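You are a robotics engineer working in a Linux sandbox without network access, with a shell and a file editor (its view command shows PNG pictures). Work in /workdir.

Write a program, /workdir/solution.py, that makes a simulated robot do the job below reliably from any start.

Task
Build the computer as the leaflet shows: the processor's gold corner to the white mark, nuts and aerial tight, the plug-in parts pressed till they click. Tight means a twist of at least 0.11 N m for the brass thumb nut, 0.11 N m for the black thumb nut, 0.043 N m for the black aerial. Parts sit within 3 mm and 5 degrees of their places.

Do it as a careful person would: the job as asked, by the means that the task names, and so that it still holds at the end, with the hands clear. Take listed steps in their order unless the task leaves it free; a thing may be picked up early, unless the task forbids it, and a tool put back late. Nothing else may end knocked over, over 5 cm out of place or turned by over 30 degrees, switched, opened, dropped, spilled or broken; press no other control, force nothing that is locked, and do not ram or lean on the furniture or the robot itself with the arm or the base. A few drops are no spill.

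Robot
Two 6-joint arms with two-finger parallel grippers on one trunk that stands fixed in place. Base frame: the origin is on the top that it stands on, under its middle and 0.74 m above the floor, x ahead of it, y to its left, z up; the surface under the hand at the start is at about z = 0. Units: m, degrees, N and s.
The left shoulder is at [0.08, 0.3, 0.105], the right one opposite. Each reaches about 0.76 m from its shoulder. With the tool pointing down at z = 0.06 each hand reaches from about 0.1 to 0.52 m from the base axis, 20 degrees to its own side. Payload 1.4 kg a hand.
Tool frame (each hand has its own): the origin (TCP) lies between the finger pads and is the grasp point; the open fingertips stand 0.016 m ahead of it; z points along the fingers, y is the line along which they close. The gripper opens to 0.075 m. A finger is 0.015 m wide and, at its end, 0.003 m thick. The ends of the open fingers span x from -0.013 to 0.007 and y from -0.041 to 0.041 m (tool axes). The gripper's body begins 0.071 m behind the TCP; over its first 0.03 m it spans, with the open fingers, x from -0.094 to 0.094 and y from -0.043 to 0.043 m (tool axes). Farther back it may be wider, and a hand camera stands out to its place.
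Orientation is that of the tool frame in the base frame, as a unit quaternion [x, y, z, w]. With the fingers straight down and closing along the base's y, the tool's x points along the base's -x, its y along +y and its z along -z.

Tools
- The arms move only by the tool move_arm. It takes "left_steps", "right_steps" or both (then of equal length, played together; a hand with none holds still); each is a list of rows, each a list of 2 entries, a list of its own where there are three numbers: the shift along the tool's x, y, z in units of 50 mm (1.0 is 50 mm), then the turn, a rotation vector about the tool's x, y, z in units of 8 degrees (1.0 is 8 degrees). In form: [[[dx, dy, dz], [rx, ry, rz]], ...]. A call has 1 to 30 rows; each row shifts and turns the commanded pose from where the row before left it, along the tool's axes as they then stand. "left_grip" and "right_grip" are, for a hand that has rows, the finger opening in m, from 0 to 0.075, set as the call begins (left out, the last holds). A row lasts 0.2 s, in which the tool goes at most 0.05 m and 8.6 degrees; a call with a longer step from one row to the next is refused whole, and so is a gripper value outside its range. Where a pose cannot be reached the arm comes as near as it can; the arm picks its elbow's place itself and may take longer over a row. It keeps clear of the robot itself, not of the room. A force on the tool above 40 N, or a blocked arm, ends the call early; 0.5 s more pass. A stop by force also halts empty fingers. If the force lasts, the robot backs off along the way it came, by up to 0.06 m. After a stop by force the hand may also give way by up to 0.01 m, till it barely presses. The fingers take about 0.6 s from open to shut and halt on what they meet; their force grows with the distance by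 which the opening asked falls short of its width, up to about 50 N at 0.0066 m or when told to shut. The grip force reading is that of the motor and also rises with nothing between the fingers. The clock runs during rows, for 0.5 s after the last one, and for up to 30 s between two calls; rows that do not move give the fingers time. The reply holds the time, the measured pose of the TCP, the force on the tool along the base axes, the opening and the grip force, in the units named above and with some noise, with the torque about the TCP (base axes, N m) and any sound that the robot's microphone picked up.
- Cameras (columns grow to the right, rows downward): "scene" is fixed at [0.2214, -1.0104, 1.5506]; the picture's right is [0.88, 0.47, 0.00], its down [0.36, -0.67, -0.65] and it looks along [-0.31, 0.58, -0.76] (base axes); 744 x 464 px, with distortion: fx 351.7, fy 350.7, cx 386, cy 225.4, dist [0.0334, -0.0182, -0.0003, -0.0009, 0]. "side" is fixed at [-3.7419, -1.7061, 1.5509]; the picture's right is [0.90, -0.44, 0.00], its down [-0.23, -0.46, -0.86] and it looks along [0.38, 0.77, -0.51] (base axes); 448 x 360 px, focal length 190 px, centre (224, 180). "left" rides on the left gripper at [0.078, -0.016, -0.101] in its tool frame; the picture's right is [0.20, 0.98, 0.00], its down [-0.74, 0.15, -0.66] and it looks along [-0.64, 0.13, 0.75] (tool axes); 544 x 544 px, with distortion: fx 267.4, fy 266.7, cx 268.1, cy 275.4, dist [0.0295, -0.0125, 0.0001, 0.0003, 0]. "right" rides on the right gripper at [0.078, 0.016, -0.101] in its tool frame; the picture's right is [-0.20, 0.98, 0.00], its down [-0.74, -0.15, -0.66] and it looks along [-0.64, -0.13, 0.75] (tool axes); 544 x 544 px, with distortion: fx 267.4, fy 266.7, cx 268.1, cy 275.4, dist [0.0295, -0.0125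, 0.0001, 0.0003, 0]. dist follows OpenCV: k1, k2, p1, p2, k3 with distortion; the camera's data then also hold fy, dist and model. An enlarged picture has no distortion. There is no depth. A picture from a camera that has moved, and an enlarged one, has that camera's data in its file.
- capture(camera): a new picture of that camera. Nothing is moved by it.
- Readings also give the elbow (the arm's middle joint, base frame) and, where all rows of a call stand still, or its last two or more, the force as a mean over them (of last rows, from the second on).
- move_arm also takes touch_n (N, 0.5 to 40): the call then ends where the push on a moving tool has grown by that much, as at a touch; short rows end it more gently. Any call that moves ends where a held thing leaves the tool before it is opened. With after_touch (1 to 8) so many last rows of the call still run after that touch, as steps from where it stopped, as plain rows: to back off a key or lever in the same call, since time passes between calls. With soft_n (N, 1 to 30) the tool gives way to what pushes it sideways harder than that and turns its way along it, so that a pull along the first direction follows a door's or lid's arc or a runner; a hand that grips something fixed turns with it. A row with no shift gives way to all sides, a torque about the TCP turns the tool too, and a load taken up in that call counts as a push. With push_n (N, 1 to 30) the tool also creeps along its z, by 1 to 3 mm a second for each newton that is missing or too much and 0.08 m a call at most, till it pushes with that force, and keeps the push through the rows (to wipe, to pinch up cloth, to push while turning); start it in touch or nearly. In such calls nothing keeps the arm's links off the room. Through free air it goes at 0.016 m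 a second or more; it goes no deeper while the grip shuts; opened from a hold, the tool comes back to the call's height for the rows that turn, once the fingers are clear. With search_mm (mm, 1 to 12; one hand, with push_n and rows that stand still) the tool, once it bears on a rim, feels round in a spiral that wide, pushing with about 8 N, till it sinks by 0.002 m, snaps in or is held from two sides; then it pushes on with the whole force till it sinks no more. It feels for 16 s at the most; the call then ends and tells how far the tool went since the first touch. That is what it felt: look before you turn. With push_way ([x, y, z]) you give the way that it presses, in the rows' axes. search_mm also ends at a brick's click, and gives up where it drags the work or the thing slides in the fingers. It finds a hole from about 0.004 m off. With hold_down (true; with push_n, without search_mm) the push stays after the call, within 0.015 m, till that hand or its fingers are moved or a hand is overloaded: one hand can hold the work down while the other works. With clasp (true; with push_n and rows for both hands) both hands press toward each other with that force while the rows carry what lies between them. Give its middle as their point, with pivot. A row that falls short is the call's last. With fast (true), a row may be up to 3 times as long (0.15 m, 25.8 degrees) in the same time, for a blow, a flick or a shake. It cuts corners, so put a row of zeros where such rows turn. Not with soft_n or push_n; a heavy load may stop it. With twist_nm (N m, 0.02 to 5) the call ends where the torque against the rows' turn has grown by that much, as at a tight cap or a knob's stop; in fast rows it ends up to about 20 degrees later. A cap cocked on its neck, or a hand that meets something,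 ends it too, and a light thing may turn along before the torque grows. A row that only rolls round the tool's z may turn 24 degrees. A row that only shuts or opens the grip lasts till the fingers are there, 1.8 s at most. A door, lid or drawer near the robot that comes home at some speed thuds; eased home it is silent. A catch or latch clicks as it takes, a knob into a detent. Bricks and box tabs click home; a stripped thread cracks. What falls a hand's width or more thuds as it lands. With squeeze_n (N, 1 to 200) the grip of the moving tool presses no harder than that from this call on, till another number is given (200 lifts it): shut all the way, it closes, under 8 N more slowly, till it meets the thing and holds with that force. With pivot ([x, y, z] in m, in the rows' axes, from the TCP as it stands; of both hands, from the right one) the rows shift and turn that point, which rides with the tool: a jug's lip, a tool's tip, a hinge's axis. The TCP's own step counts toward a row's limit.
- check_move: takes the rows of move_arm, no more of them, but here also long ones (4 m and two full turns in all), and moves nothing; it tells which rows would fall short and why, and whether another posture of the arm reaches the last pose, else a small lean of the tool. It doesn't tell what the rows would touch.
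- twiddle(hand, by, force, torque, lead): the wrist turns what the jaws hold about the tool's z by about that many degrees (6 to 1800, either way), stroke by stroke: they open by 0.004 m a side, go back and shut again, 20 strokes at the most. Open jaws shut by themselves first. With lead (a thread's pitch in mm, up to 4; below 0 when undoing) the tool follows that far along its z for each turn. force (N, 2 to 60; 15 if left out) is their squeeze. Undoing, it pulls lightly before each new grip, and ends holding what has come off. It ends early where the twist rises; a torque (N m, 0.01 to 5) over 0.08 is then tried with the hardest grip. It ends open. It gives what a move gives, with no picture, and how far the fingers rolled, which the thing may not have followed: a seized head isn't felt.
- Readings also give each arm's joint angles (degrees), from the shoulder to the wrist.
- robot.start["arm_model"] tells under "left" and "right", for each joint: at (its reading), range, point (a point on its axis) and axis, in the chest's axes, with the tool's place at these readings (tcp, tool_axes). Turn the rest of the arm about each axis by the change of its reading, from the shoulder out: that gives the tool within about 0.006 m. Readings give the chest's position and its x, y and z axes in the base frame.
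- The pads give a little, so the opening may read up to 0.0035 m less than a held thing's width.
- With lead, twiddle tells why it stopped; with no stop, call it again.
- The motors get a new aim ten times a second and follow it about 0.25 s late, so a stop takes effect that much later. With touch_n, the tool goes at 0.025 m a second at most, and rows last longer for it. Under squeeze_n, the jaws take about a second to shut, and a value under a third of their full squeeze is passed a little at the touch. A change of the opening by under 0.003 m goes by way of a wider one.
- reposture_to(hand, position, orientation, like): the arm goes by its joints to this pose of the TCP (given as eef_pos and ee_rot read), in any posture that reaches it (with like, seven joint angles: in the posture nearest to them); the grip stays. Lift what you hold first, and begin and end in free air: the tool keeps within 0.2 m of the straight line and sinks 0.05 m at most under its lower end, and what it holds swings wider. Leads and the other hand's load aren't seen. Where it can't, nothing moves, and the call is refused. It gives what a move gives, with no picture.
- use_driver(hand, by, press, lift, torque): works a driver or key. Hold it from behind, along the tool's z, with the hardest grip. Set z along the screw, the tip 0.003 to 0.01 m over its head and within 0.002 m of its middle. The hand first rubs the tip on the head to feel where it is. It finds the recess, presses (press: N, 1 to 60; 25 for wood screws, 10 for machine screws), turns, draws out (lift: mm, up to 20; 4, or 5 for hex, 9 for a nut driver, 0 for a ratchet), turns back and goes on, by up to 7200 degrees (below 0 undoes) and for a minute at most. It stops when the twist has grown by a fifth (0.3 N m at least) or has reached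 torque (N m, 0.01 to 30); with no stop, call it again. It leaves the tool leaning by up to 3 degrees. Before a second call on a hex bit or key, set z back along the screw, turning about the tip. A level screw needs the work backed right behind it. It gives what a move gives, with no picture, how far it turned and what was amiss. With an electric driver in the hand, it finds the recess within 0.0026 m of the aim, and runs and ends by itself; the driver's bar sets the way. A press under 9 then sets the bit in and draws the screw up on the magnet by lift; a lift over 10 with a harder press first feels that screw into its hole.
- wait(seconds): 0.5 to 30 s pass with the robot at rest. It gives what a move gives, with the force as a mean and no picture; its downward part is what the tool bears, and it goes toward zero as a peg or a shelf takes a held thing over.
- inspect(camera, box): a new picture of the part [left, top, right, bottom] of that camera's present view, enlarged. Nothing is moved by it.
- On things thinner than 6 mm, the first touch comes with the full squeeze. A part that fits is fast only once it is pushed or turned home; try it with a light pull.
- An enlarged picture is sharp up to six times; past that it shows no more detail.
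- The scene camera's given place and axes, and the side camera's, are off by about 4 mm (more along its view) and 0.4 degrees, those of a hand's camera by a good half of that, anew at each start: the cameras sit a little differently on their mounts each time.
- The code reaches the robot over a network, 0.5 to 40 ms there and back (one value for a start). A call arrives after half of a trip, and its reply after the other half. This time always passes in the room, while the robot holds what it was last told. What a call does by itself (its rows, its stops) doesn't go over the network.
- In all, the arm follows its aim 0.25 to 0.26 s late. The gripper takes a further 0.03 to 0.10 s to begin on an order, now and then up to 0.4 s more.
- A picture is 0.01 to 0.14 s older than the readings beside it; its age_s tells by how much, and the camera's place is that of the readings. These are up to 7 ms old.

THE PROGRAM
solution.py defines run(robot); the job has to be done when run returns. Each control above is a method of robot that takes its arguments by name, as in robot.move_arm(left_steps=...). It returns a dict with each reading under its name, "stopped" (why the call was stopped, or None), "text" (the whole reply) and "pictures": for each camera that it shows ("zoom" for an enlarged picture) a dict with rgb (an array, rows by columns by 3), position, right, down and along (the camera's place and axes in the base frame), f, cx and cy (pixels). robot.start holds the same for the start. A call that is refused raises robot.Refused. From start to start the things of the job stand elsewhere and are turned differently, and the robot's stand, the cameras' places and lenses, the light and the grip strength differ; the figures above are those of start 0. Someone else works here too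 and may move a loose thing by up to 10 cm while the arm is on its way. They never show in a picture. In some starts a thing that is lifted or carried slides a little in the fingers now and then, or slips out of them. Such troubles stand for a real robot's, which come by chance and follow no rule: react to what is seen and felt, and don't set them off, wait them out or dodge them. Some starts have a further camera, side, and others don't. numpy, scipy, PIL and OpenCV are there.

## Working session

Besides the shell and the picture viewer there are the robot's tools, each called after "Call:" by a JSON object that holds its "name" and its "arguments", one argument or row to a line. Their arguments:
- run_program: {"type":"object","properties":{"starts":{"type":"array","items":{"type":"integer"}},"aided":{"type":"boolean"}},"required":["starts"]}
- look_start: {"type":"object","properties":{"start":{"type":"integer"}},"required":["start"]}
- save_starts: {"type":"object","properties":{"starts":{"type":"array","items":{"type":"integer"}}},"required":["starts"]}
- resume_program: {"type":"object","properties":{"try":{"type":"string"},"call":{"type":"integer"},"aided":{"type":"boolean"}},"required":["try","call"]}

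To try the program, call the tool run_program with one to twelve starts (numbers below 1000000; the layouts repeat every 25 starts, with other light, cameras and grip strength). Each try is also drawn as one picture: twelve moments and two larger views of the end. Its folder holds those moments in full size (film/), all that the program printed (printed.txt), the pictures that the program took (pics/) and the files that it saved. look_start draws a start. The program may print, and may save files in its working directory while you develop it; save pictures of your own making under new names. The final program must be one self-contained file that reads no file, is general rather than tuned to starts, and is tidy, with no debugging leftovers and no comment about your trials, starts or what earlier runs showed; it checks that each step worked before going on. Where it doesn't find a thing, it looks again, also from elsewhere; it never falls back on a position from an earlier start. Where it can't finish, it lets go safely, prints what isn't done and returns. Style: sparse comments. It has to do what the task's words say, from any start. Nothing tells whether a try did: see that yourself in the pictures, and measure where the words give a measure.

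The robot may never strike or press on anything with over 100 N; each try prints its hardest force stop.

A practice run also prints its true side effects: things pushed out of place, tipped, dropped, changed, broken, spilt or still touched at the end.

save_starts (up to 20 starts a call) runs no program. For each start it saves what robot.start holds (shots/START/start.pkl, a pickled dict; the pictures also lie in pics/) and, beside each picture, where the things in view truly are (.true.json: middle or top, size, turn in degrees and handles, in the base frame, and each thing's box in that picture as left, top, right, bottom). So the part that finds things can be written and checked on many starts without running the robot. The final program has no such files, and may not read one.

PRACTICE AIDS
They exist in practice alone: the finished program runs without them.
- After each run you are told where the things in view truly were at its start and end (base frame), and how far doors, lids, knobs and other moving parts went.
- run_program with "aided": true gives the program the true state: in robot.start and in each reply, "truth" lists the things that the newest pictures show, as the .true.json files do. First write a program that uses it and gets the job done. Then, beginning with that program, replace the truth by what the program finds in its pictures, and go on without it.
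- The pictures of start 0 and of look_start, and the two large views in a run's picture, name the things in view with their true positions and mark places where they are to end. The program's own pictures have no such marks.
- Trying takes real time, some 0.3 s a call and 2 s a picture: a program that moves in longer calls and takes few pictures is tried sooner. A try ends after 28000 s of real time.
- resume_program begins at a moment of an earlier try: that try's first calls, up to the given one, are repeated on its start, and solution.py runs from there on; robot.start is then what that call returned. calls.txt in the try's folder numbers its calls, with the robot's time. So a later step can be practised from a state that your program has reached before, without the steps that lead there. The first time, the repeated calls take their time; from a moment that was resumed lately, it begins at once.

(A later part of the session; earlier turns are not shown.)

```bash
cd /workdir && cat src/f_arm.py src/g_scene.py
```

```text
# ---------------------------------------------------------------- arms

SLACK = np.array([0.6, 0.6, 0.08]) * DEG
DRAG = 1.0


class Trouble(Exception):
    """A step did not go as it should."""


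class Arm:
    def __init__(self, robot, side, things):
        self.robot, self.side, self.things = robot, side, things
        self.outward = 1 if side == "left" else -1
        self.chain = Chain(robot.start["arm_model"][side], np.array(robot.start["chest position"]))
        self.calibration = Calibration(self.chain)
        self.shift = np.eye(4)
        self.trim = np.zeros(6)
        self.heard = ""
        self.parked = False
        self.absorb(robot.start)
        self.command = self.joints.copy()
        picture = robot.start["pictures"][side]
        axes = Rotation.from_matrix(np.array([picture["right"], picture["down"], picture["along"]]).T)
        self.mount = inv(self.chain.forward(self.joints)) @ pose(picture["position"], axes.as_matrix())
        self.lens = View(picture, np.eye(4))

    def absorb(self, reply):
        reading = pose(reply[f"{self.side}_eef_pos"], Rotation.from_quat(reply[f"{self.side}_ee_rot"]).as_matrix())
        rounded = np.array(reply[f"{self.side}_joint angles"])[MOVING_JOINTS] * DEG
        exact = self.chain.inverse(reading, rounded)
        self.joints = rounded if exact is None else exact
        self.opening = reply[f"{self.side}_opening"]
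        self.force = np.array(reply[f"{self.side}_contact_force"])
        self.torque = np.array(reply[f"{self.side}_ft_torque"])
        self.heard += reply.get("text", "")
        self.refresh()

    def refresh(self):
        self.place = self.shift @ self.calibration.tool(self.joints)

    def load(self):
        return [thing for thing in self.things if thing.base is self]

    def surroundings(self, *without):
        return [thing for thing in self.things if thing.place is not None and thing.base is not self and thing not in without]

    def solve(self, tool, seed=None):
        joints = self.calibration.joints(inv(self.shift) @ tool, seed)
        return joints if joints is not None and self.chain.margin(joints) > 0 else None

    def eased(self, tool):
        """Joint angles for a pose, with the tool leaning outward as far as that takes."""
        axis = unit(np.cross(tool[:3, 3] - self.chain.points[0], UP))
        for lean in range(0, 75, 3):
            joints = self.solve(pose(tool[:3, 3], rot(axis * lean * DEG) @ tool[:3, :3]))
            if joints is not None and self.chain.margin(joints) > 1.5:
                return joints
        return None

    def between(self, stations, pace, swing=7):
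        """Joint angles through the stations, at most pace millimetres and swing degrees a row."""
        path = []
        for a, b in zip(stations, stations[1:]):
            speed = max(np.linalg.norm(self.chain.jacobian(joints)[:3] @ (b - a)) for joints in (a, (a + b) / 2, b))
            turn = max(np.linalg.norm(self.chain.jacobian(joints)[3:] @ (b - a)) for joints in (a, b))
            count = int(max(speed / MM / pace, turn / DEG / swing, np.abs(b - a).max() / DEG / (1.3 * swing))) + 1
            path += [a + (b - a) * (k + 1) / count for k in range(count)]
        return path

    def rows(self, path):
        poses = [self.chain.forward(joints) for joints in [self.command, *path]]
        steps = [twist_between(a, b) for a, b in zip(poses, poses[1:])]
        return {f"{self.side}_steps": [[(step[:3] / 0.05).round(6).tolist(), (step[3:] / DEG / 8).round(6).tolist()] for step in steps]}

    def allows(self, stations):
        """Whether the arm stays clear of the robot itself on its way through the stations."""
        path = self.between([self.command, *stations], 40, 20)
        path = path[::-1 - len(path) // 30][::-1]
        return "would meet" not in self.robot.check_move(**self.rows(path))["text"]

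    def send(self, stations, pace=30, rest=2, grip=None, **options):
        """Commands the joints through the stations."""
        path = self.between([self.command, *stations], pace, 21 if options.get("fast") else 7)
        path += [[self.command, *stations][-1]] * rest
        if grip is not None:
            options[f"{self.side}_grip"] = float(np.clip(grip * MM, 0, 0.075))
        while path:
            reply = self.robot.move_arm(**self.rows(path[:30]), **options)
            self.command, path = path[:30][-1], path[30:]
            self.absorb(reply)
            if reply["stopped"] or "out of reach" in reply["text"]:
                self.regain()
                path[:1] = self.between([self.command, *path[:1]], pace)
            for part in self.load():
                if self.opening < 3 * MM:
                    part.base = part.local = None
                    raise Trouble(f"the {part.name} slipped out of the fingers")
            if reply["stopped"] and (self.load() or "left the tool" not in reply["stopped"]):
                raise Trouble(f"the {self.side} arm was stopped")

    def regain(self):
        """Makes the commanded pose known again after a stop."""
        self.command, reading = self.joints, self.chain.forward(self.joints)
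        with contextlib.suppress(self.robot.Refused):
            self.absorb(self.robot.reposture_to(hand=self.side, position=reading[:3, 3].tolist(),
                                                orientation=Rotation.from_matrix(reading[:3, :3]).as_quat().tolist(),
                                                like=np.insert(self.joints / DEG, 2, 0).tolist()))

    def go(self, *tools, **options):
        """Moves in straight lines through the poses."""
        stations, last = [], self.shift @ self.calibration.tool(self.command - self.trim)
        for tool in tools:
            step = twist_between(last, tool)
            count = int(max(np.linalg.norm(step[:3]) / (10 * MM), np.linalg.norm(step[3:]) / (6.8 * DEG))) + 1
            for k in range(count):
                stations.append(self.solve(nudged(last, step * (k + 1) / count), (stations or [self.command])[-1]))
                if stations[-1] is None:
                    raise Trouble(f"the {self.side} arm cannot reach that far")
            last = tool
        self.send([joints + self.trim for joints in stations], **options)

    def grip(self, opening, **options):
        self.send([], rest=5, grip=opening, **options)

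    def climb(self, joints, height, straight=False):
        """Joint angles on the way up to a height, which unless straight bends away from the arm's own foot."""
        tool, stations = self.shift @ self.calibration.tool(joints), [joints]
        start, outward = tool[2, 3] / MM, (tool[:2, 3] - self.chain.points[0, :2]) / MM
        if start < height:
            for level in np.linspace(start, height, int((height - start) / 20) + 2)[1:]:
                aside = 0 if straight else np.clip(2 * (level - max(start, 60)), 0, max(190 - np.linalg.norm(outward), 0))
                stations.append(self.eased(at(*unit(outward) * aside, level - start) @ tool))
        return [station for station in stations if station is not None]

    def travel(self, tool, grip=None):
        """Goes up, over whatever is in the way, and down to the pose."""
        self.shift = np.eye(4)
        self.refresh()
        goal = self.solve(tool)
        goal = self.eased(tool) if goal is None else goal
        if goal is None:
            raise Trouble(f"the {self.side} arm cannot reach that far")
        points = np.vstack([hand_points(0.075)[::3], *(apply(part.local, part.shape.points) for part in self.load())])
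        for height in (90, 120, 150, 180, 220, 260):
            up, down = self.climb(self.joints, height), self.climb(goal, height)
            swept = np.vstack([apply(self.calibration.tool(joints), points) for joints in self.between([up[-1], down[-1]], 20)])
            if (swept[:, 2].min() > 60 * MM and clearance(swept, self.surroundings()) > 22
                    and self.allows([*up, down[-1]])):
                break
        self.trim = self.sag(goal) + self.strain(goal, -DRAG, PINCH)
        self.parked = False
        legs = [(up[1:], 0, None), (down[::-1], 3, grip)] if grip and up[1:] else [(up[1:] + down[::-1], 3, grip)]
        for stations, rest, opening in legs:
            self.send([joints + self.trim for joints in stations], rest=rest, grip=opening)

    def strain(self, joints, force, point):
        """The offsets of the joints' commands that exert an upward force at a point in the tool's axes."""
        lever = self.chain.forward(joints)[:3, :3] @ point
        return self.chain.jacobian(joints).T @ np.r_[UP, np.cross(lever, UP)] * force / STIFFNESS

    def sag(self, joints):
        return sum((self.strain(joints, part.weight, part.local[:3, 3]) for part in self.load()), np.zeros(6))

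    def steer(self, tool, point, free=True):
        """Trims the command so that a point in the tool's axes comes to rest where it would with the tool at this pose."""
        miss = apply(tool, point) - apply(self.place, point)
        turn = rotvec(tool[:3, :3] @ self.place[:3, :3].T)
        turn = (turn - turn.clip(-SLACK, SLACK)) * [free, free, 1]
        wanted = np.r_[miss.clip(-4 * MM, 4 * MM) * [1, 1, 0.8 * free] - np.cross(turn, self.place[:3, :3] @ point), turn]
        self.trim = (self.trim + 0.7 * np.linalg.solve(self.chain.jacobian(self.joints), wanted)).clip(-5 * DEG, 5 * DEG)
        return miss / MM

    def settle(self, tool, point, heights, free=True):
        """Comes down to a pose in small steps, which keeps the joints' friction on one side; returns the last miss."""
        for height in heights:
            self.go(raised(tool, height), pace=6, rest=1)
            miss = self.steer(raised(tool, height), point, free)
            note("  settle", height, -miss, -rotvec(tool[:3, :3] @ self.place[:3, :3].T) / DEG, self.force)
            if not free and miss[2] < -2:
                break
        return miss

    def arrive(self, tool, point, tolerance):
        """Comes to rest at a pose, as nearly as it can; returns the miss."""
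        miss = self.settle(tool, point, [0])
        for _ in range(7):
            if np.abs(miss).max() < tolerance:
                break
            if miss[2] > tolerance:
                self.go(raised(tool, 7), pace=6, rest=0)
            miss = self.settle(tool, point, [0])
        return np.abs(miss).max()

    def above(self, tool, point):
        return (apply(self.place, point) - apply(tool, point))[2] / MM

    def press(self, tool, point, force):
        """Pushes straight down at a point in the tool's axes; returns how far that stays above its place."""
        joints = self.solve(raised(tool, self.above(tool, point)), self.joints)
        self.send([joints + self.trim + self.strain(joints, -force, point)], pace=4, rest=1)
        note("  press", force, (apply(self.place, point) - apply(tool, point)) / MM, -rotvec(tool[:3, :3] @ self.place[:3, :3].T) / DEG, self.force)
        return self.above(tool, point)

    def look(self, points=None, box=None):
        """A view from the hand's camera, enlarged round the points if any are given."""
        camera = self.place @ self.mount
        if points is not None:
            size = len(self.lens.rgb)
            pixels = self.lens.pixels(apply(inv(camera), points)).clip(0, size)
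            half = np.clip(np.ptp(pixels, axis=0).max() / 2 + 25, 60, size / 2)
            middle = np.clip((pixels.min(0) + pixels.max(0)) / 2, half, size - half)
            box = np.r_[middle - half, middle + half].round().tolist() if half < 0.4 * size else None
        if box is None:
            view = View(self.robot.capture(camera=self.side)["pictures"][self.side], camera)
        else:
            view = View(self.robot.inspect(camera=self.side, box=box)["pictures"]["zoom"], camera)
        view.mask_hand(self.mount, self.opening)
        view.arm, view.joints = self, self.joints
        return view

    def learn(self, view, thing, fit):
        """Improves the calibration by a sight of a thing that stands level and still."""
        level = at(*fit.place[:2, 3] / MM, thing.height, yaw_of(fit.place))
        self.calibration.add(thing.name, level, spread(30, 30, 1, 0.1, 0.1, 10), view.joints,
                             self.mount @ inv(view.camera) @ fit.place, fit.info)
        self.refresh()

    def calibrate_mount(self):
        self.grip(60)
        view = View(self.robot.inspect(camera=self.side, box=[170, 190, 370, 390])["pictures"]["zoom"], np.eye(4))
        fit = fit_edges([view], finger_shape(self.opening), inv(self.mount), spread(2, 2, 2, 0.25, 0.25, 0.25), 7)
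        if fit.share > 0.4:
            self.mount = inv(fit.place)

    def viewpoint(self, point, distance, yaw, lean):
        """The tool's pose that puts a point in the part of the picture which the fingers leave free."""
        tool = hand_pose(0, 0, 0, yaw, lean)
        for _ in range(3):
            tool[:3, 3] = point - tool[:3, :3] @ apply(self.mount, unit(np.array([0, -0.5, 1])) * distance * MM)
            joints = self.eased(tool)
            tool = tool if joints is None else self.shift @ self.calibration.tool(joints)
        return tool

    def radius(self, point):
        return np.linalg.norm((point - self.chain.points[0])[:2]) / MM

    def bearing(self, point):
        return np.arctan2(*(point - self.chain.points[0])[1::-1]) / DEG

    def polar(self, radius, bearing, height, lean=0, twist=0):
        return pose(self.chain.points[0] * [1, 1, 0], rot(UP * bearing * DEG)) @ hand_pose(radius, 0, height, twist, lean)

    def park(self):
        if not self.parked:
            self.travel(self.polar(200, 40 * self.outward, 200, 12))
        self.parked = True


# ---------------------------------------------------------------- finding things

TABLE = np.array([[0.03, -0.62], [0.58, 0.62]])
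SCAN = ((260, 25, 200), (160, 45, 145), (160, -15, 145), (160, -70, 145), (260, -5, 200), (260, -45, 200))
LEVEL = spread(20, 20, 1.5, 0.3, 0.3, 10)


class Scene:
    """What stands where."""

    def __init__(self, robot):
        self.frame = Thing("frame", frame_shape(), 8)
        self.stand = Thing("parts stand", stand_shape())
        self.board = Thing("main board", board_shape(), 23.6, 2.5)
        self.processor = Thing("processor", processor_shape(), 16)
        self.sink = Thing("heat sink", sink_shape(), weight=1.0)
        self.fan = Thing("fan", fan_shape())
        self.supply = Thing("power supply", supply_shape(), weight=3.5)
        self.brass = [Thing("brass nut", nut_shape("warm")) for _ in range(2)]
        self.black = [Thing("black nut", nut_shape("dark")) for _ in range(2)]
        self.memory = [Thing("memory stick", memory_shape(), base=self.stand, local=at(0, y, 8)) for y in (66, 30)]
        self.disks = [Thing("disk", disk_shape(), weight=1.0, base=self.stand, local=at(x, -38, 8)) for x in (24, 66)]
        self.card = Thing("network card", card_shape(), base=self.stand, local=at(-16, -38, 8) @ pose(rotation=rot([0, -3 * DEG, 0])))
        self.stick = Thing("boot stick", stick_shape(), base=self.stand, local=at(-64, -12, 8))
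        self.aerial = Thing("aerial", aerial_shape(), base=self.stand, local=at(-64, -62, 8))
        self.fixture = Thing("robot", fixture_shape(), local=np.eye(4))
        self.things = [self.frame, self.stand, self.board, self.processor, self.sink, self.fan, self.supply, *self.brass,
                       *self.black, *self.memory, *self.disks, self.card, self.stick, self.aerial, self.fixture]
        self.left, self.right = (Arm(robot, side, self.things) for side in ("left", "right"))

    def around(self, thing):
        return [other for other in self.things if other is not thing and other.place is not None
                and np.linalg.norm(other.place[:3, 3] - thing.place[:3, 3]) < 0.25]

    def fit(self, views, thing, prior, reach, anchor=None):
        return fit_edges(views, thing.shape, thing.place, prior, reach, self.around(thing), anchor)

    def detail(self, view, thing):
        return view.detail(thing.shape, thing.place, [other for other in self.around(thing) if other.base is not thing])

    def search(self, views, thing, area=TABLE, prior=LEVEL, count=12):
        """The best fit of a thing that stands anywhere in the area, if there is a good one."""
        before, best = (thing.base, thing.local), None
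        taken = [other for other in self.things if other is not thing and other.base is None and other.place is not None
                 and other.shape.paint]
        places, grain = candidates(views, thing.shape, thing.height * MM, area, count, taken)
        for place in places:
            thing.put(place)
            for view in sorted(views, key=lambda view: -self.detail(view, thing))[:2]:
                thing.put(place)
                fit = self.fit([view], thing, prior, 4 * grain)
                thing.put(fit.place)
                fit.view = view
                if (fit.merit > (best.merit if best else 0.38) and self.detail(view, thing) > 0.35
                        and colour_share(view, thing.shape, fit.place) > 0.45):
                    best = fit
        thing.base, thing.local = before
        return best

    def find_frame(self, arm, view):
        """Finds the frame in a view whose tilt is not yet known."""
        camera = view.camera
        for tilt in sorted(np.mgrid[-6:7:3, -6:7:3].reshape(2, -1).T, key=np.linalg.norm):
            view.camera = pose(camera[:3, 3], rot(np.r_[tilt, 0] * DEG) @ camera[:3, :3])
            fit = self.search([view], self.frame, prior=spread(30, 30, 15, 3, 3, 10), count=3)
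            if fit and fit.share > 0.75:
                arm.learn(view, self.frame, fit)
                return True
        return False

    def calibrate(self, arm):
        """Looks round the table, and at the frame from several sides; returns the views of the table."""
        arm.travel(arm.polar(260, 0, 200))
        arm.calibrate_mount()
        views = self.scan(arm)
        if not self.find_frame(arm, views[-1]):
            arm.travel(arm.polar(220, -40 * arm.outward, 210))
            if not self.find_frame(arm, arm.look()):
                raise Trouble("the frame is not to be seen")
        for x, y, twist, lean in ((-40, -40, 0, 25), (-40, -30, 70, 0), (-40, -30, -70, 0), (-60, 10, 20, 5)):
            self.frame.put(arm.calibration.marks[self.frame.name][0])
            point = apply(self.frame.place, np.array([x, y + 30 * arm.outward, 0]) * MM)
            arm.travel(arm.viewpoint(point, 240, arm.bearing(point) + twist, lean))
            view = arm.look()
            fit = self.fit([view], self.frame, spread(10, 10, 5, 2, 2, 3), 15)
            if fit.share > 0.7:
                arm.learn(view, self.frame, fit)
        arm.park()
        return views

    def scan(self, arm, turn=0):
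        views = []
        for radius, bearing, height in SCAN:
            arm.travel(arm.polar(radius, (bearing + turn) * arm.outward, height), grip=75)
            views.append(arm.look())
        return views

    def survey(self):
        views = self.calibrate(self.left) + self.calibrate(self.right)
        self.left.calibration.agree(self.frame.name, self.frame.place)
        for thing in (self.board, self.stand, self.supply, self.sink, self.fan, self.processor, *self.brass, *self.black):
            for view in views:
                view.camera = view.arm.calibration.tool(view.joints) @ view.arm.mount
            large = thing in (self.board, self.stand)
            fit = self.search(views, thing, prior=spread(20, 20, 5, 1, 1, 10) if large else LEVEL)
            if fit:
                thing.put(fit.place)
                if large:
                    fit.view.arm.learn(fit.view, thing, fit)
                    thing.put(fit.view.arm.calibration.marks[thing.name][0])
            note("found", thing.name, fit and fit.merit, fit and tp(thing.place))
        for nuts in (self.brass, self.black):
            nuts.sort(key=lambda nut: 0 if nut.place is None else -self.right.radius(nut.place[:3, 3]))

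    def find(self, arm, thing):
        """Looks for a thing that is not where it was: nearby from several sides, then all over the table."""
        point = (arm if thing.place is None else thing).place[:3, 3] * [1, 1, 0]
        thing.base = thing.local = None

        def looks():
            for twist, ahead in ((0, 0), (45, -50), (-45, -50), (0, 70)):
                aim = arm.polar(np.clip(arm.radius(point) + ahead, 150, 400), arm.bearing(point), 0)[:3, 3]
                arm.travel(arm.viewpoint(aim, 290, arm.bearing(point) + twist, 0), grip=75)
                yield [arm.look()]
            for turn in (0, 12):
                yield self.scan(arm, turn)

        for views in looks():
            fit = self.search(views, thing)
            note("find", thing.name, fit and fit.merit, fit and tp(fit.place))
            if fit and (fit.merit > 0.55 or len(views) > 1):
                return thing.put(fit.place)
        raise Trouble(f"the {thing.name} is not to be seen")
```

```bash
cd /workdir && cat src/h_work.py
```

```text
# ---------------------------------------------------------------- picking and placing

INWARD_LEANS = (0, -12, -24, -36, -42)


def ring(radius, count):
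    return [(radius * np.cos(angle), radius * np.sin(angle)) for angle in np.arange(count) * 2 * np.pi / count]


@dataclasses.dataclass
class Handling:
    """How a part is gripped and fitted, in millimetres and degrees."""

    width: float
    point: tuple  # between the fingertips, in the part's frame
    yaws: tuple
    leans: tuple
    rise: float  # how far above its seat it first meets the mouth
    room: float = 10.0  # how much wider the fingers open
    lift: float = 20.0  # frees it from where it stood
    tolerance: float = 1.8
    clicks: bool = False
    turns: float = 0.0  # of its thread
    squeeze: float = 200.0  # N with which it is tightened
    twist: float = 0.0  # N m to which it is tightened

    @property
    def opening(self):
        return min(self.width + self.room, 75)

    @property
    def inside(self):
        return max(self.rise - 3.5, 0.7)

    def grips(self):
        return [hand_pose(*self.point, yaw, lean) for lean in self.leans for yaw in self.yaws]


class Work(Scene):
    """Moving parts about."""

    def __init__(self, robot):
        super().__init__(robot)
        self.grasp = self.origin = None

    def awkwardness(self, arm, part, handling, tool, lift):
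        """How little room the joints and the hand have at a pose and at some height above it."""
        margin = min(-1 if joints is None else arm.chain.margin(joints) for joints in map(arm.solve, (tool, raised(tool, lift))))
        if margin < 0:
            return np.inf
        hand = np.vstack([apply(raised(tool, up), hand_points(handling.opening * MM)) for up in (0, lift)])
        room, own_room = clearance(hand, arm.surroundings(part, self.fixture)), clearance(hand, [self.fixture])
        return 6 / (0.1 + margin) + 6 / (0.3 + room) + (30 - own_room) / 8

    def choose(self, arm, part, handling, goals=(), spare=10):
        """The grip and the goal that leave most room at both ends, if any will do."""
        choices = []
        for grip in handling.grips():
            start = 8 * (1 + grip[2, 2]) + self.awkwardness(arm, part, handling, part.place @ grip, handling.lift + 5)
            if start < np.inf:
                ends = [(self.awkwardness(arm, part, handling, goal @ grip, handling.rise + 12), goal) for goal in goals]
                end, goal = min(ends, key=lambda pair: pair[0], default=(0, None))
                choices.append((start + end, grip, goal))
        for total, grip, goal in sorted(choices, key=lambda choice: choice[0])[:15]:
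            tool = at(*unit(arm.chain.points[0, :2] - part.place[:2, 3]) * spare) @ part.place @ grip
            low, high = arm.solve(tool), arm.eased(raised(tool, 45))
            if total < (48 if part.base else 21) and low is not None and high is not None:
                if arm.allows([*arm.climb(arm.joints, 180), *arm.climb(high, 180)[::-1], low]):
                    note("choose", part.name, total, tp(grip @ pose(PINCH) @ inv(pose(rotation=DOWN))), [round(clearance(apply(t @ grip, hand_points(handling.opening * MM)), arm.surroundings(part)), 1) for t in (part.place, goal) if t is not None], (low / DEG).round())
                    return grip, goal
        return None

    def spot(self, arm, part):
        """Looks at a part from above its grip; tells whether it is there."""
        views = [arm.look(apply(part.place, part.shape.points))]
        if part.base is None:
            part.put(at(*part.place[:2, 3] / MM, part.height, yaw_of(part.place)))
            fit = self.fit(views, part, spread(8, 8, 1.2, 0.1, 0.1, 4), 12)
            if colour_share(views[0], part.shape, fit.place) < 0.4:
                note("COLOUR", fit.merit)
                return False
        else:
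            views.insert(0, arm.look())
            if not self.align(arm, views, part.base):
                return False
            stocked = part.base is self.stand
            fit = self.fit(views, part, spread(0.5, 0.5, 0.05, 0.05, 0.05, 0.5) if stocked else spread(3, 3, 2, 1, 1, 3), 3 if stocked else 8)
        note("spot", part.name, fit.share, fit.merit, tw(twist_between(part.place, fit.place)))
        if fit.merit > 0.36:
            part.put(fit.place, part.base)
        return fit.merit > 0.36

    def grab(self, arm, part, handling, grip):
        """Lifts a part; tells whether it was there."""
        top = part.shape.points[:, 2].max() / MM - handling.point[2] + 8
        arm.travel(raised(part.place @ grip, max(40, top + 15)), grip=handling.opening)
        if not self.spot(arm, part):
            return False
        tool = part.place @ grip
        heights = [top + 7, *np.linspace(top + 3, 2, int(top / 12) + 2)]
        heights = [height for height in heights if arm.solve(raised(tool, height + 3)) is not None]
        if not heights:
            raise Trouble(f"the {part.name} is out of reach")
        way = arm.climb(arm.solve(raised(tool, heights[0] + 3)), arm.place[2, 3] / MM - 5, straight=True)
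        arm.send([joints + arm.trim for joints in way[::-1]], pace=12, rest=0)
        arm.settle(tool, PINCH, heights)
        if arm.arrive(tool, PINCH, handling.tolerance) > 3:
            raise Trouble(f"something is in the way at the {part.name}")
        arm.grip(0, squeeze_n=200)
        slide = twist_between(tool, arm.place)
        note("shut", arm.opening / MM, tw(slide))
        if not -4 < arm.opening / MM - handling.width < 2:
            raise Trouble(f"the fingers missed the {part.name}")
        if part.base is None and part.height > 5:
            self.things.append(Thing("support", support_shape(part), local=raised(part.place, -part.height)))
        self.origin = inv(arm.shift) @ part.place, part.base
        part.base, part.local = arm, inv(nudged(grip, slide * [1, 0, 1, 0, 1, 0]))
        self.grasp = part.local
        arm.trim += arm.sag(arm.joints) + arm.strain(arm.joints, 2 * DRAG, PINCH)
        arm.settle(tool, part.local[:3, 3], np.array([0.25, 1]) * handling.lift)
        return True

    def lay(self, arm, part, handling, place, base=None):
        """Sets the held part down."""
        tool, point = place @ inv(part.local), part.local[:3, 3]
        arm.travel(raised(tool, handling.lift + 8))
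        arm.settle(tool, point, handling.lift + np.array([4, 2, 0]))
        arm.settle(tool, point, np.arange(handling.lift - 5, -10, -4), free=False)
        self.release(arm, part, handling, base)

    def fetch(self, arm, part, handling):
        """Takes a part that cannot be gripped as it has to be to a free spot; tells whether it was there."""
        handling = dataclasses.replace(handling, leans=INWARD_LEANS)
        choice = None if part.base else self.choose(arm, part, handling) or self.choose(arm, part, handling, spare=0)
        if choice is None:
            raise Trouble(f"there is no way to grip the {part.name}")
        grip, spots = choice[0], []
        for radius, bearing in itertools.product((150, 185, 220, 255), range(-50, 51, 10)):
            for twist in (0, -80, 80):
                spot = at(*arm.polar(radius, bearing, 0)[:2, 3] / MM, 0, bearing + twist - yaw_of(grip))
                room = clearance(apply(spot, part.shape.points), arm.surroundings(part))
                effort = self.awkwardness(arm, part, handling, spot @ grip, handling.lift + 8)
                spots.append((effort + 60 / (1 + room) + abs(radius - 220) / 30 + abs(bearing) / 100 + abs(twist) / 100, spot))
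        spot = min(spots, key=lambda pair: pair[0])[1]
        note("fetch", tp(spot), min(pair[0] for pair in spots))
        if not self.grab(arm, part, handling, grip):
            return False
        self.lay(arm, part, handling, spot)
        part.height = 0
        return True

    def pick(self, arm, part, handling, goals=()):
        """Picks a part up, wherever it has got to; returns the goal that suits the grip."""
        (self.right if arm is self.left else self.left).park()
        there = part.place is not None
        for _ in range(5):
            if not there:
                self.find(arm, self.stand if part.base is self.stand else part)
            choice = self.choose(arm, part, handling, goals)
            there = self.grab(arm, part, handling, choice[0]) if choice else self.fetch(arm, part, handling)
            if choice and there:
                return choice[1]
        raise Trouble(f"the {part.name} could not be picked up")

    def align(self, arm, views, base):
        """Corrects the hand's pose by where the first of the views shows base; tells whether it does."""
        fits = [self.fit(views[:1], base, about(arm.place, base.place, spread(*doubt)), reach, arm.shift @ base.place)
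                for doubt, reach in (((3, 3, 2, 0.3, 0.3, 1), 7), ((8, 8, 2, 0.3, 0.3, 1), 18))]
        fit = fits[int(fits[1].merit > fits[0].merit + 0.03)]
        before = arm.place
        if fit.merit > 0.47:
            arm.shift = base.place @ inv(fit.place) @ arm.shift
            arm.refresh()
            for view in views:
                view.camera = arm.place @ arm.mount
        note("base", fits[0].merit, fits[1].merit, tw(twist_between(before, arm.place)))
        return fit.merit > 0.47

    def sight(self, arm, part, base):
        """Finds out where the hand is above base, and how it holds the part, which may have slid in the fingers."""
        views = [arm.look()]
        outline = views[0].outline(part.shape, part.place)[0]
        if len(outline) and part is not self.board:
            views.append(arm.look(apply(part.place, outline)))
        self.align(arm, views, base)
        pinch, expected = arm.place @ pose(PINCH), arm.place @ self.grasp
        depth = np.r_[unit(PINCH - arm.mount[:3, 3]), 0, 0, 0] / (0.12 * MM)
        held = self.fit(views, part, about(pinch, part.place, spread(1, 0.3, 1, 0.1, 0.1, 0.3) + np.outer(depth, depth)), 4, expected)
        slid = self.fit(views, part, about(pinch, part.place, spread(5, 0.3, 5, 0.3, 6, 0.3)), 12, expected)
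        change = twist_between(held.place, slid.place)
        plain = np.linalg.norm(change[:3]) > 3 * MM or np.linalg.norm(change[3:]) > 4 * DEG
        note("held", held.merit, tw(twist_between(inv(part.local), inv(held.place) @ arm.place)), slid.merit, tw(twist_between(inv(part.local), inv(slid.place) @ arm.place)))
        if slid.merit > held.merit + (0.2 if plain else 0.35):
            note("SLID")
            held, self.grasp = slid, inv(arm.place) @ slid.place
        part.put(held.place, arm)

    def enter(self, arm, tool, point, handling):
        """Lowers a held part onto the mouth of its seat and slides it about there; tells whether it went in."""
        arm.settle(tool, point, handling.rise + np.array([4.5, 3.5, 2.5]))
        arm.settle(tool, point, handling.rise + np.array([1.5, 0.5, -0.5, -2, -4]), free=False)
        firm = 7 if handling.clicks else 2.5
        wiggle = [(at(), 2.5)] * 3 + [(at(*offset), 2.5) for offset in ring(1.3, 7)] + [(at(), firm), (at(), 1.5 * firm)]
        wiggle += [(at(*offset, 0, (-0.7, 0.7)[k % 2]), firm) for k, offset in enumerate(ring(2.2, 10))] + [(at(), 2 * firm)]
        for offset, force in wiggle:
            if arm.above(tool, point) < handling.inside or "snap" in arm.heard:
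                return True
            aim = pose(apply(tool, point)) @ offset @ pose(-apply(tool, point)) @ tool
            arm.press(aim, point, force)
            arm.steer(aim, point, free=False)
        return arm.above(tool, point) < handling.inside + 1.2

    def offers(self, arm, part, handling, base, goal):
        """Yields each time that the held part has entered its seat; lifts it out again for the next time."""
        rise, arm.heard = handling.rise, ""
        arm.travel(raised(goal @ inv(part.local), rise + 16))
        self.sight(arm, part, base)
        for offset in [(0, 0)] * 2 + ring(1.2, 5):
            arm.settle(goal @ inv(part.local), part.local[:3, 3], rise + np.array([9, 6]))
            self.sight(arm, part, base)
            tool, point, trim = at(*offset) @ goal @ inv(part.local), part.local[:3, 3], arm.trim.copy()
            truth(self, part)
            if self.enter(arm, tool, point, handling):
                yield pose((part.place[:3, 3] - apply(tool, point)) * [1, 1, 0]) @ tool, point
            note("MISSED", offset)
            arm.trim = trim
            arm.go(raised(tool, arm.above(tool, point)), raised(tool, rise + 12), pace=4, rest=0)
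        raise Trouble(f"the {part.name} does not go in")

    def withdraw(self, arm, opening):
        arm.send([arm.joints], pace=8, rest=0)
        arm.grip(opening, squeeze_n=200)
        arm.trim = arm.strain(arm.joints, DRAG, PINCH)
        arm.send([joints + arm.trim for joints in arm.climb(arm.joints, arm.place[2, 3] / MM + 40, straight=True)[1:]], pace=10)

    def release(self, arm, part, handling, base):
        part.put(part.place, base)
        self.withdraw(arm, handling.opening)

    def sits(self, arm, part, goal, tilt=0.2):
        """Looks at a part that the hand has left; tells whether it is in its place."""
        views = [arm.look(), arm.look(apply(part.place, part.shape.points))]
        self.align(arm, views, part.base)
        fit = self.fit(views, part, spread(1.5, 1.5, 0.7, tilt, tilt, 1), 4, goal)
        part.put(fit.place, part.base)
        miss = twist_between(goal, part.place)
        note("check", part.name, fit.merit, tw(miss))
        truth(self, part)
        return fit.merit > 0.3 and np.linalg.norm(miss[:3]) < 3 * MM and np.linalg.norm(miss[3:]) < 3 * DEG

    def mount(self, arm, part, handling, base, seats):
        """Fits a part into one of its seats on base."""
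        goal = self.pick(arm, part, handling, [base.place @ seat for seat in seats])
        for tool, point in self.offers(arm, part, handling, base, goal):
            arm.settle(tool, point, np.r_[np.arange(arm.above(tool, point) - 4, 0, -4), -1], free=False)
            for force in (4, 4, 7, 10, 13, 16, 19) if handling.clicks else (4, 4, 7):
                height = arm.press(tool, point, force)
                if "snap" in arm.heard:
                    break
            arm.press(tool, point, 0)
            if "snap" in arm.heard if handling.clicks else height < min(handling.rise - 0.5, 3):
                break
        self.release(arm, part, handling, base)
        if handling.clicks:
            note("sits", self.sits(arm, part, goal))
            part.put(goal, base)
        elif not self.sits(arm, part, goal, 1.0):
            raise Trouble(f"the {part.name} does not sit right")

    def let_go(self, arm, part, handling):
        """Frees the hand after trouble: what it holds goes back where it came from, or else straight down."""
        if part.base is arm:
            with contextlib.suppress(Trouble):
                return self.lay(arm, part, handling, *self.origin)
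        if part.base is arm:
            with contextlib.suppress(Trouble):
                arm.settle(arm.place, part.local[:3, 3], -np.arange(4, arm.place[2, 3] / MM, 4), free=False)
        with contextlib.suppress(Trouble):
            if part.base is arm:
                part.put(part.place)
            self.withdraw(arm, max(handling.opening, arm.opening / MM))
```

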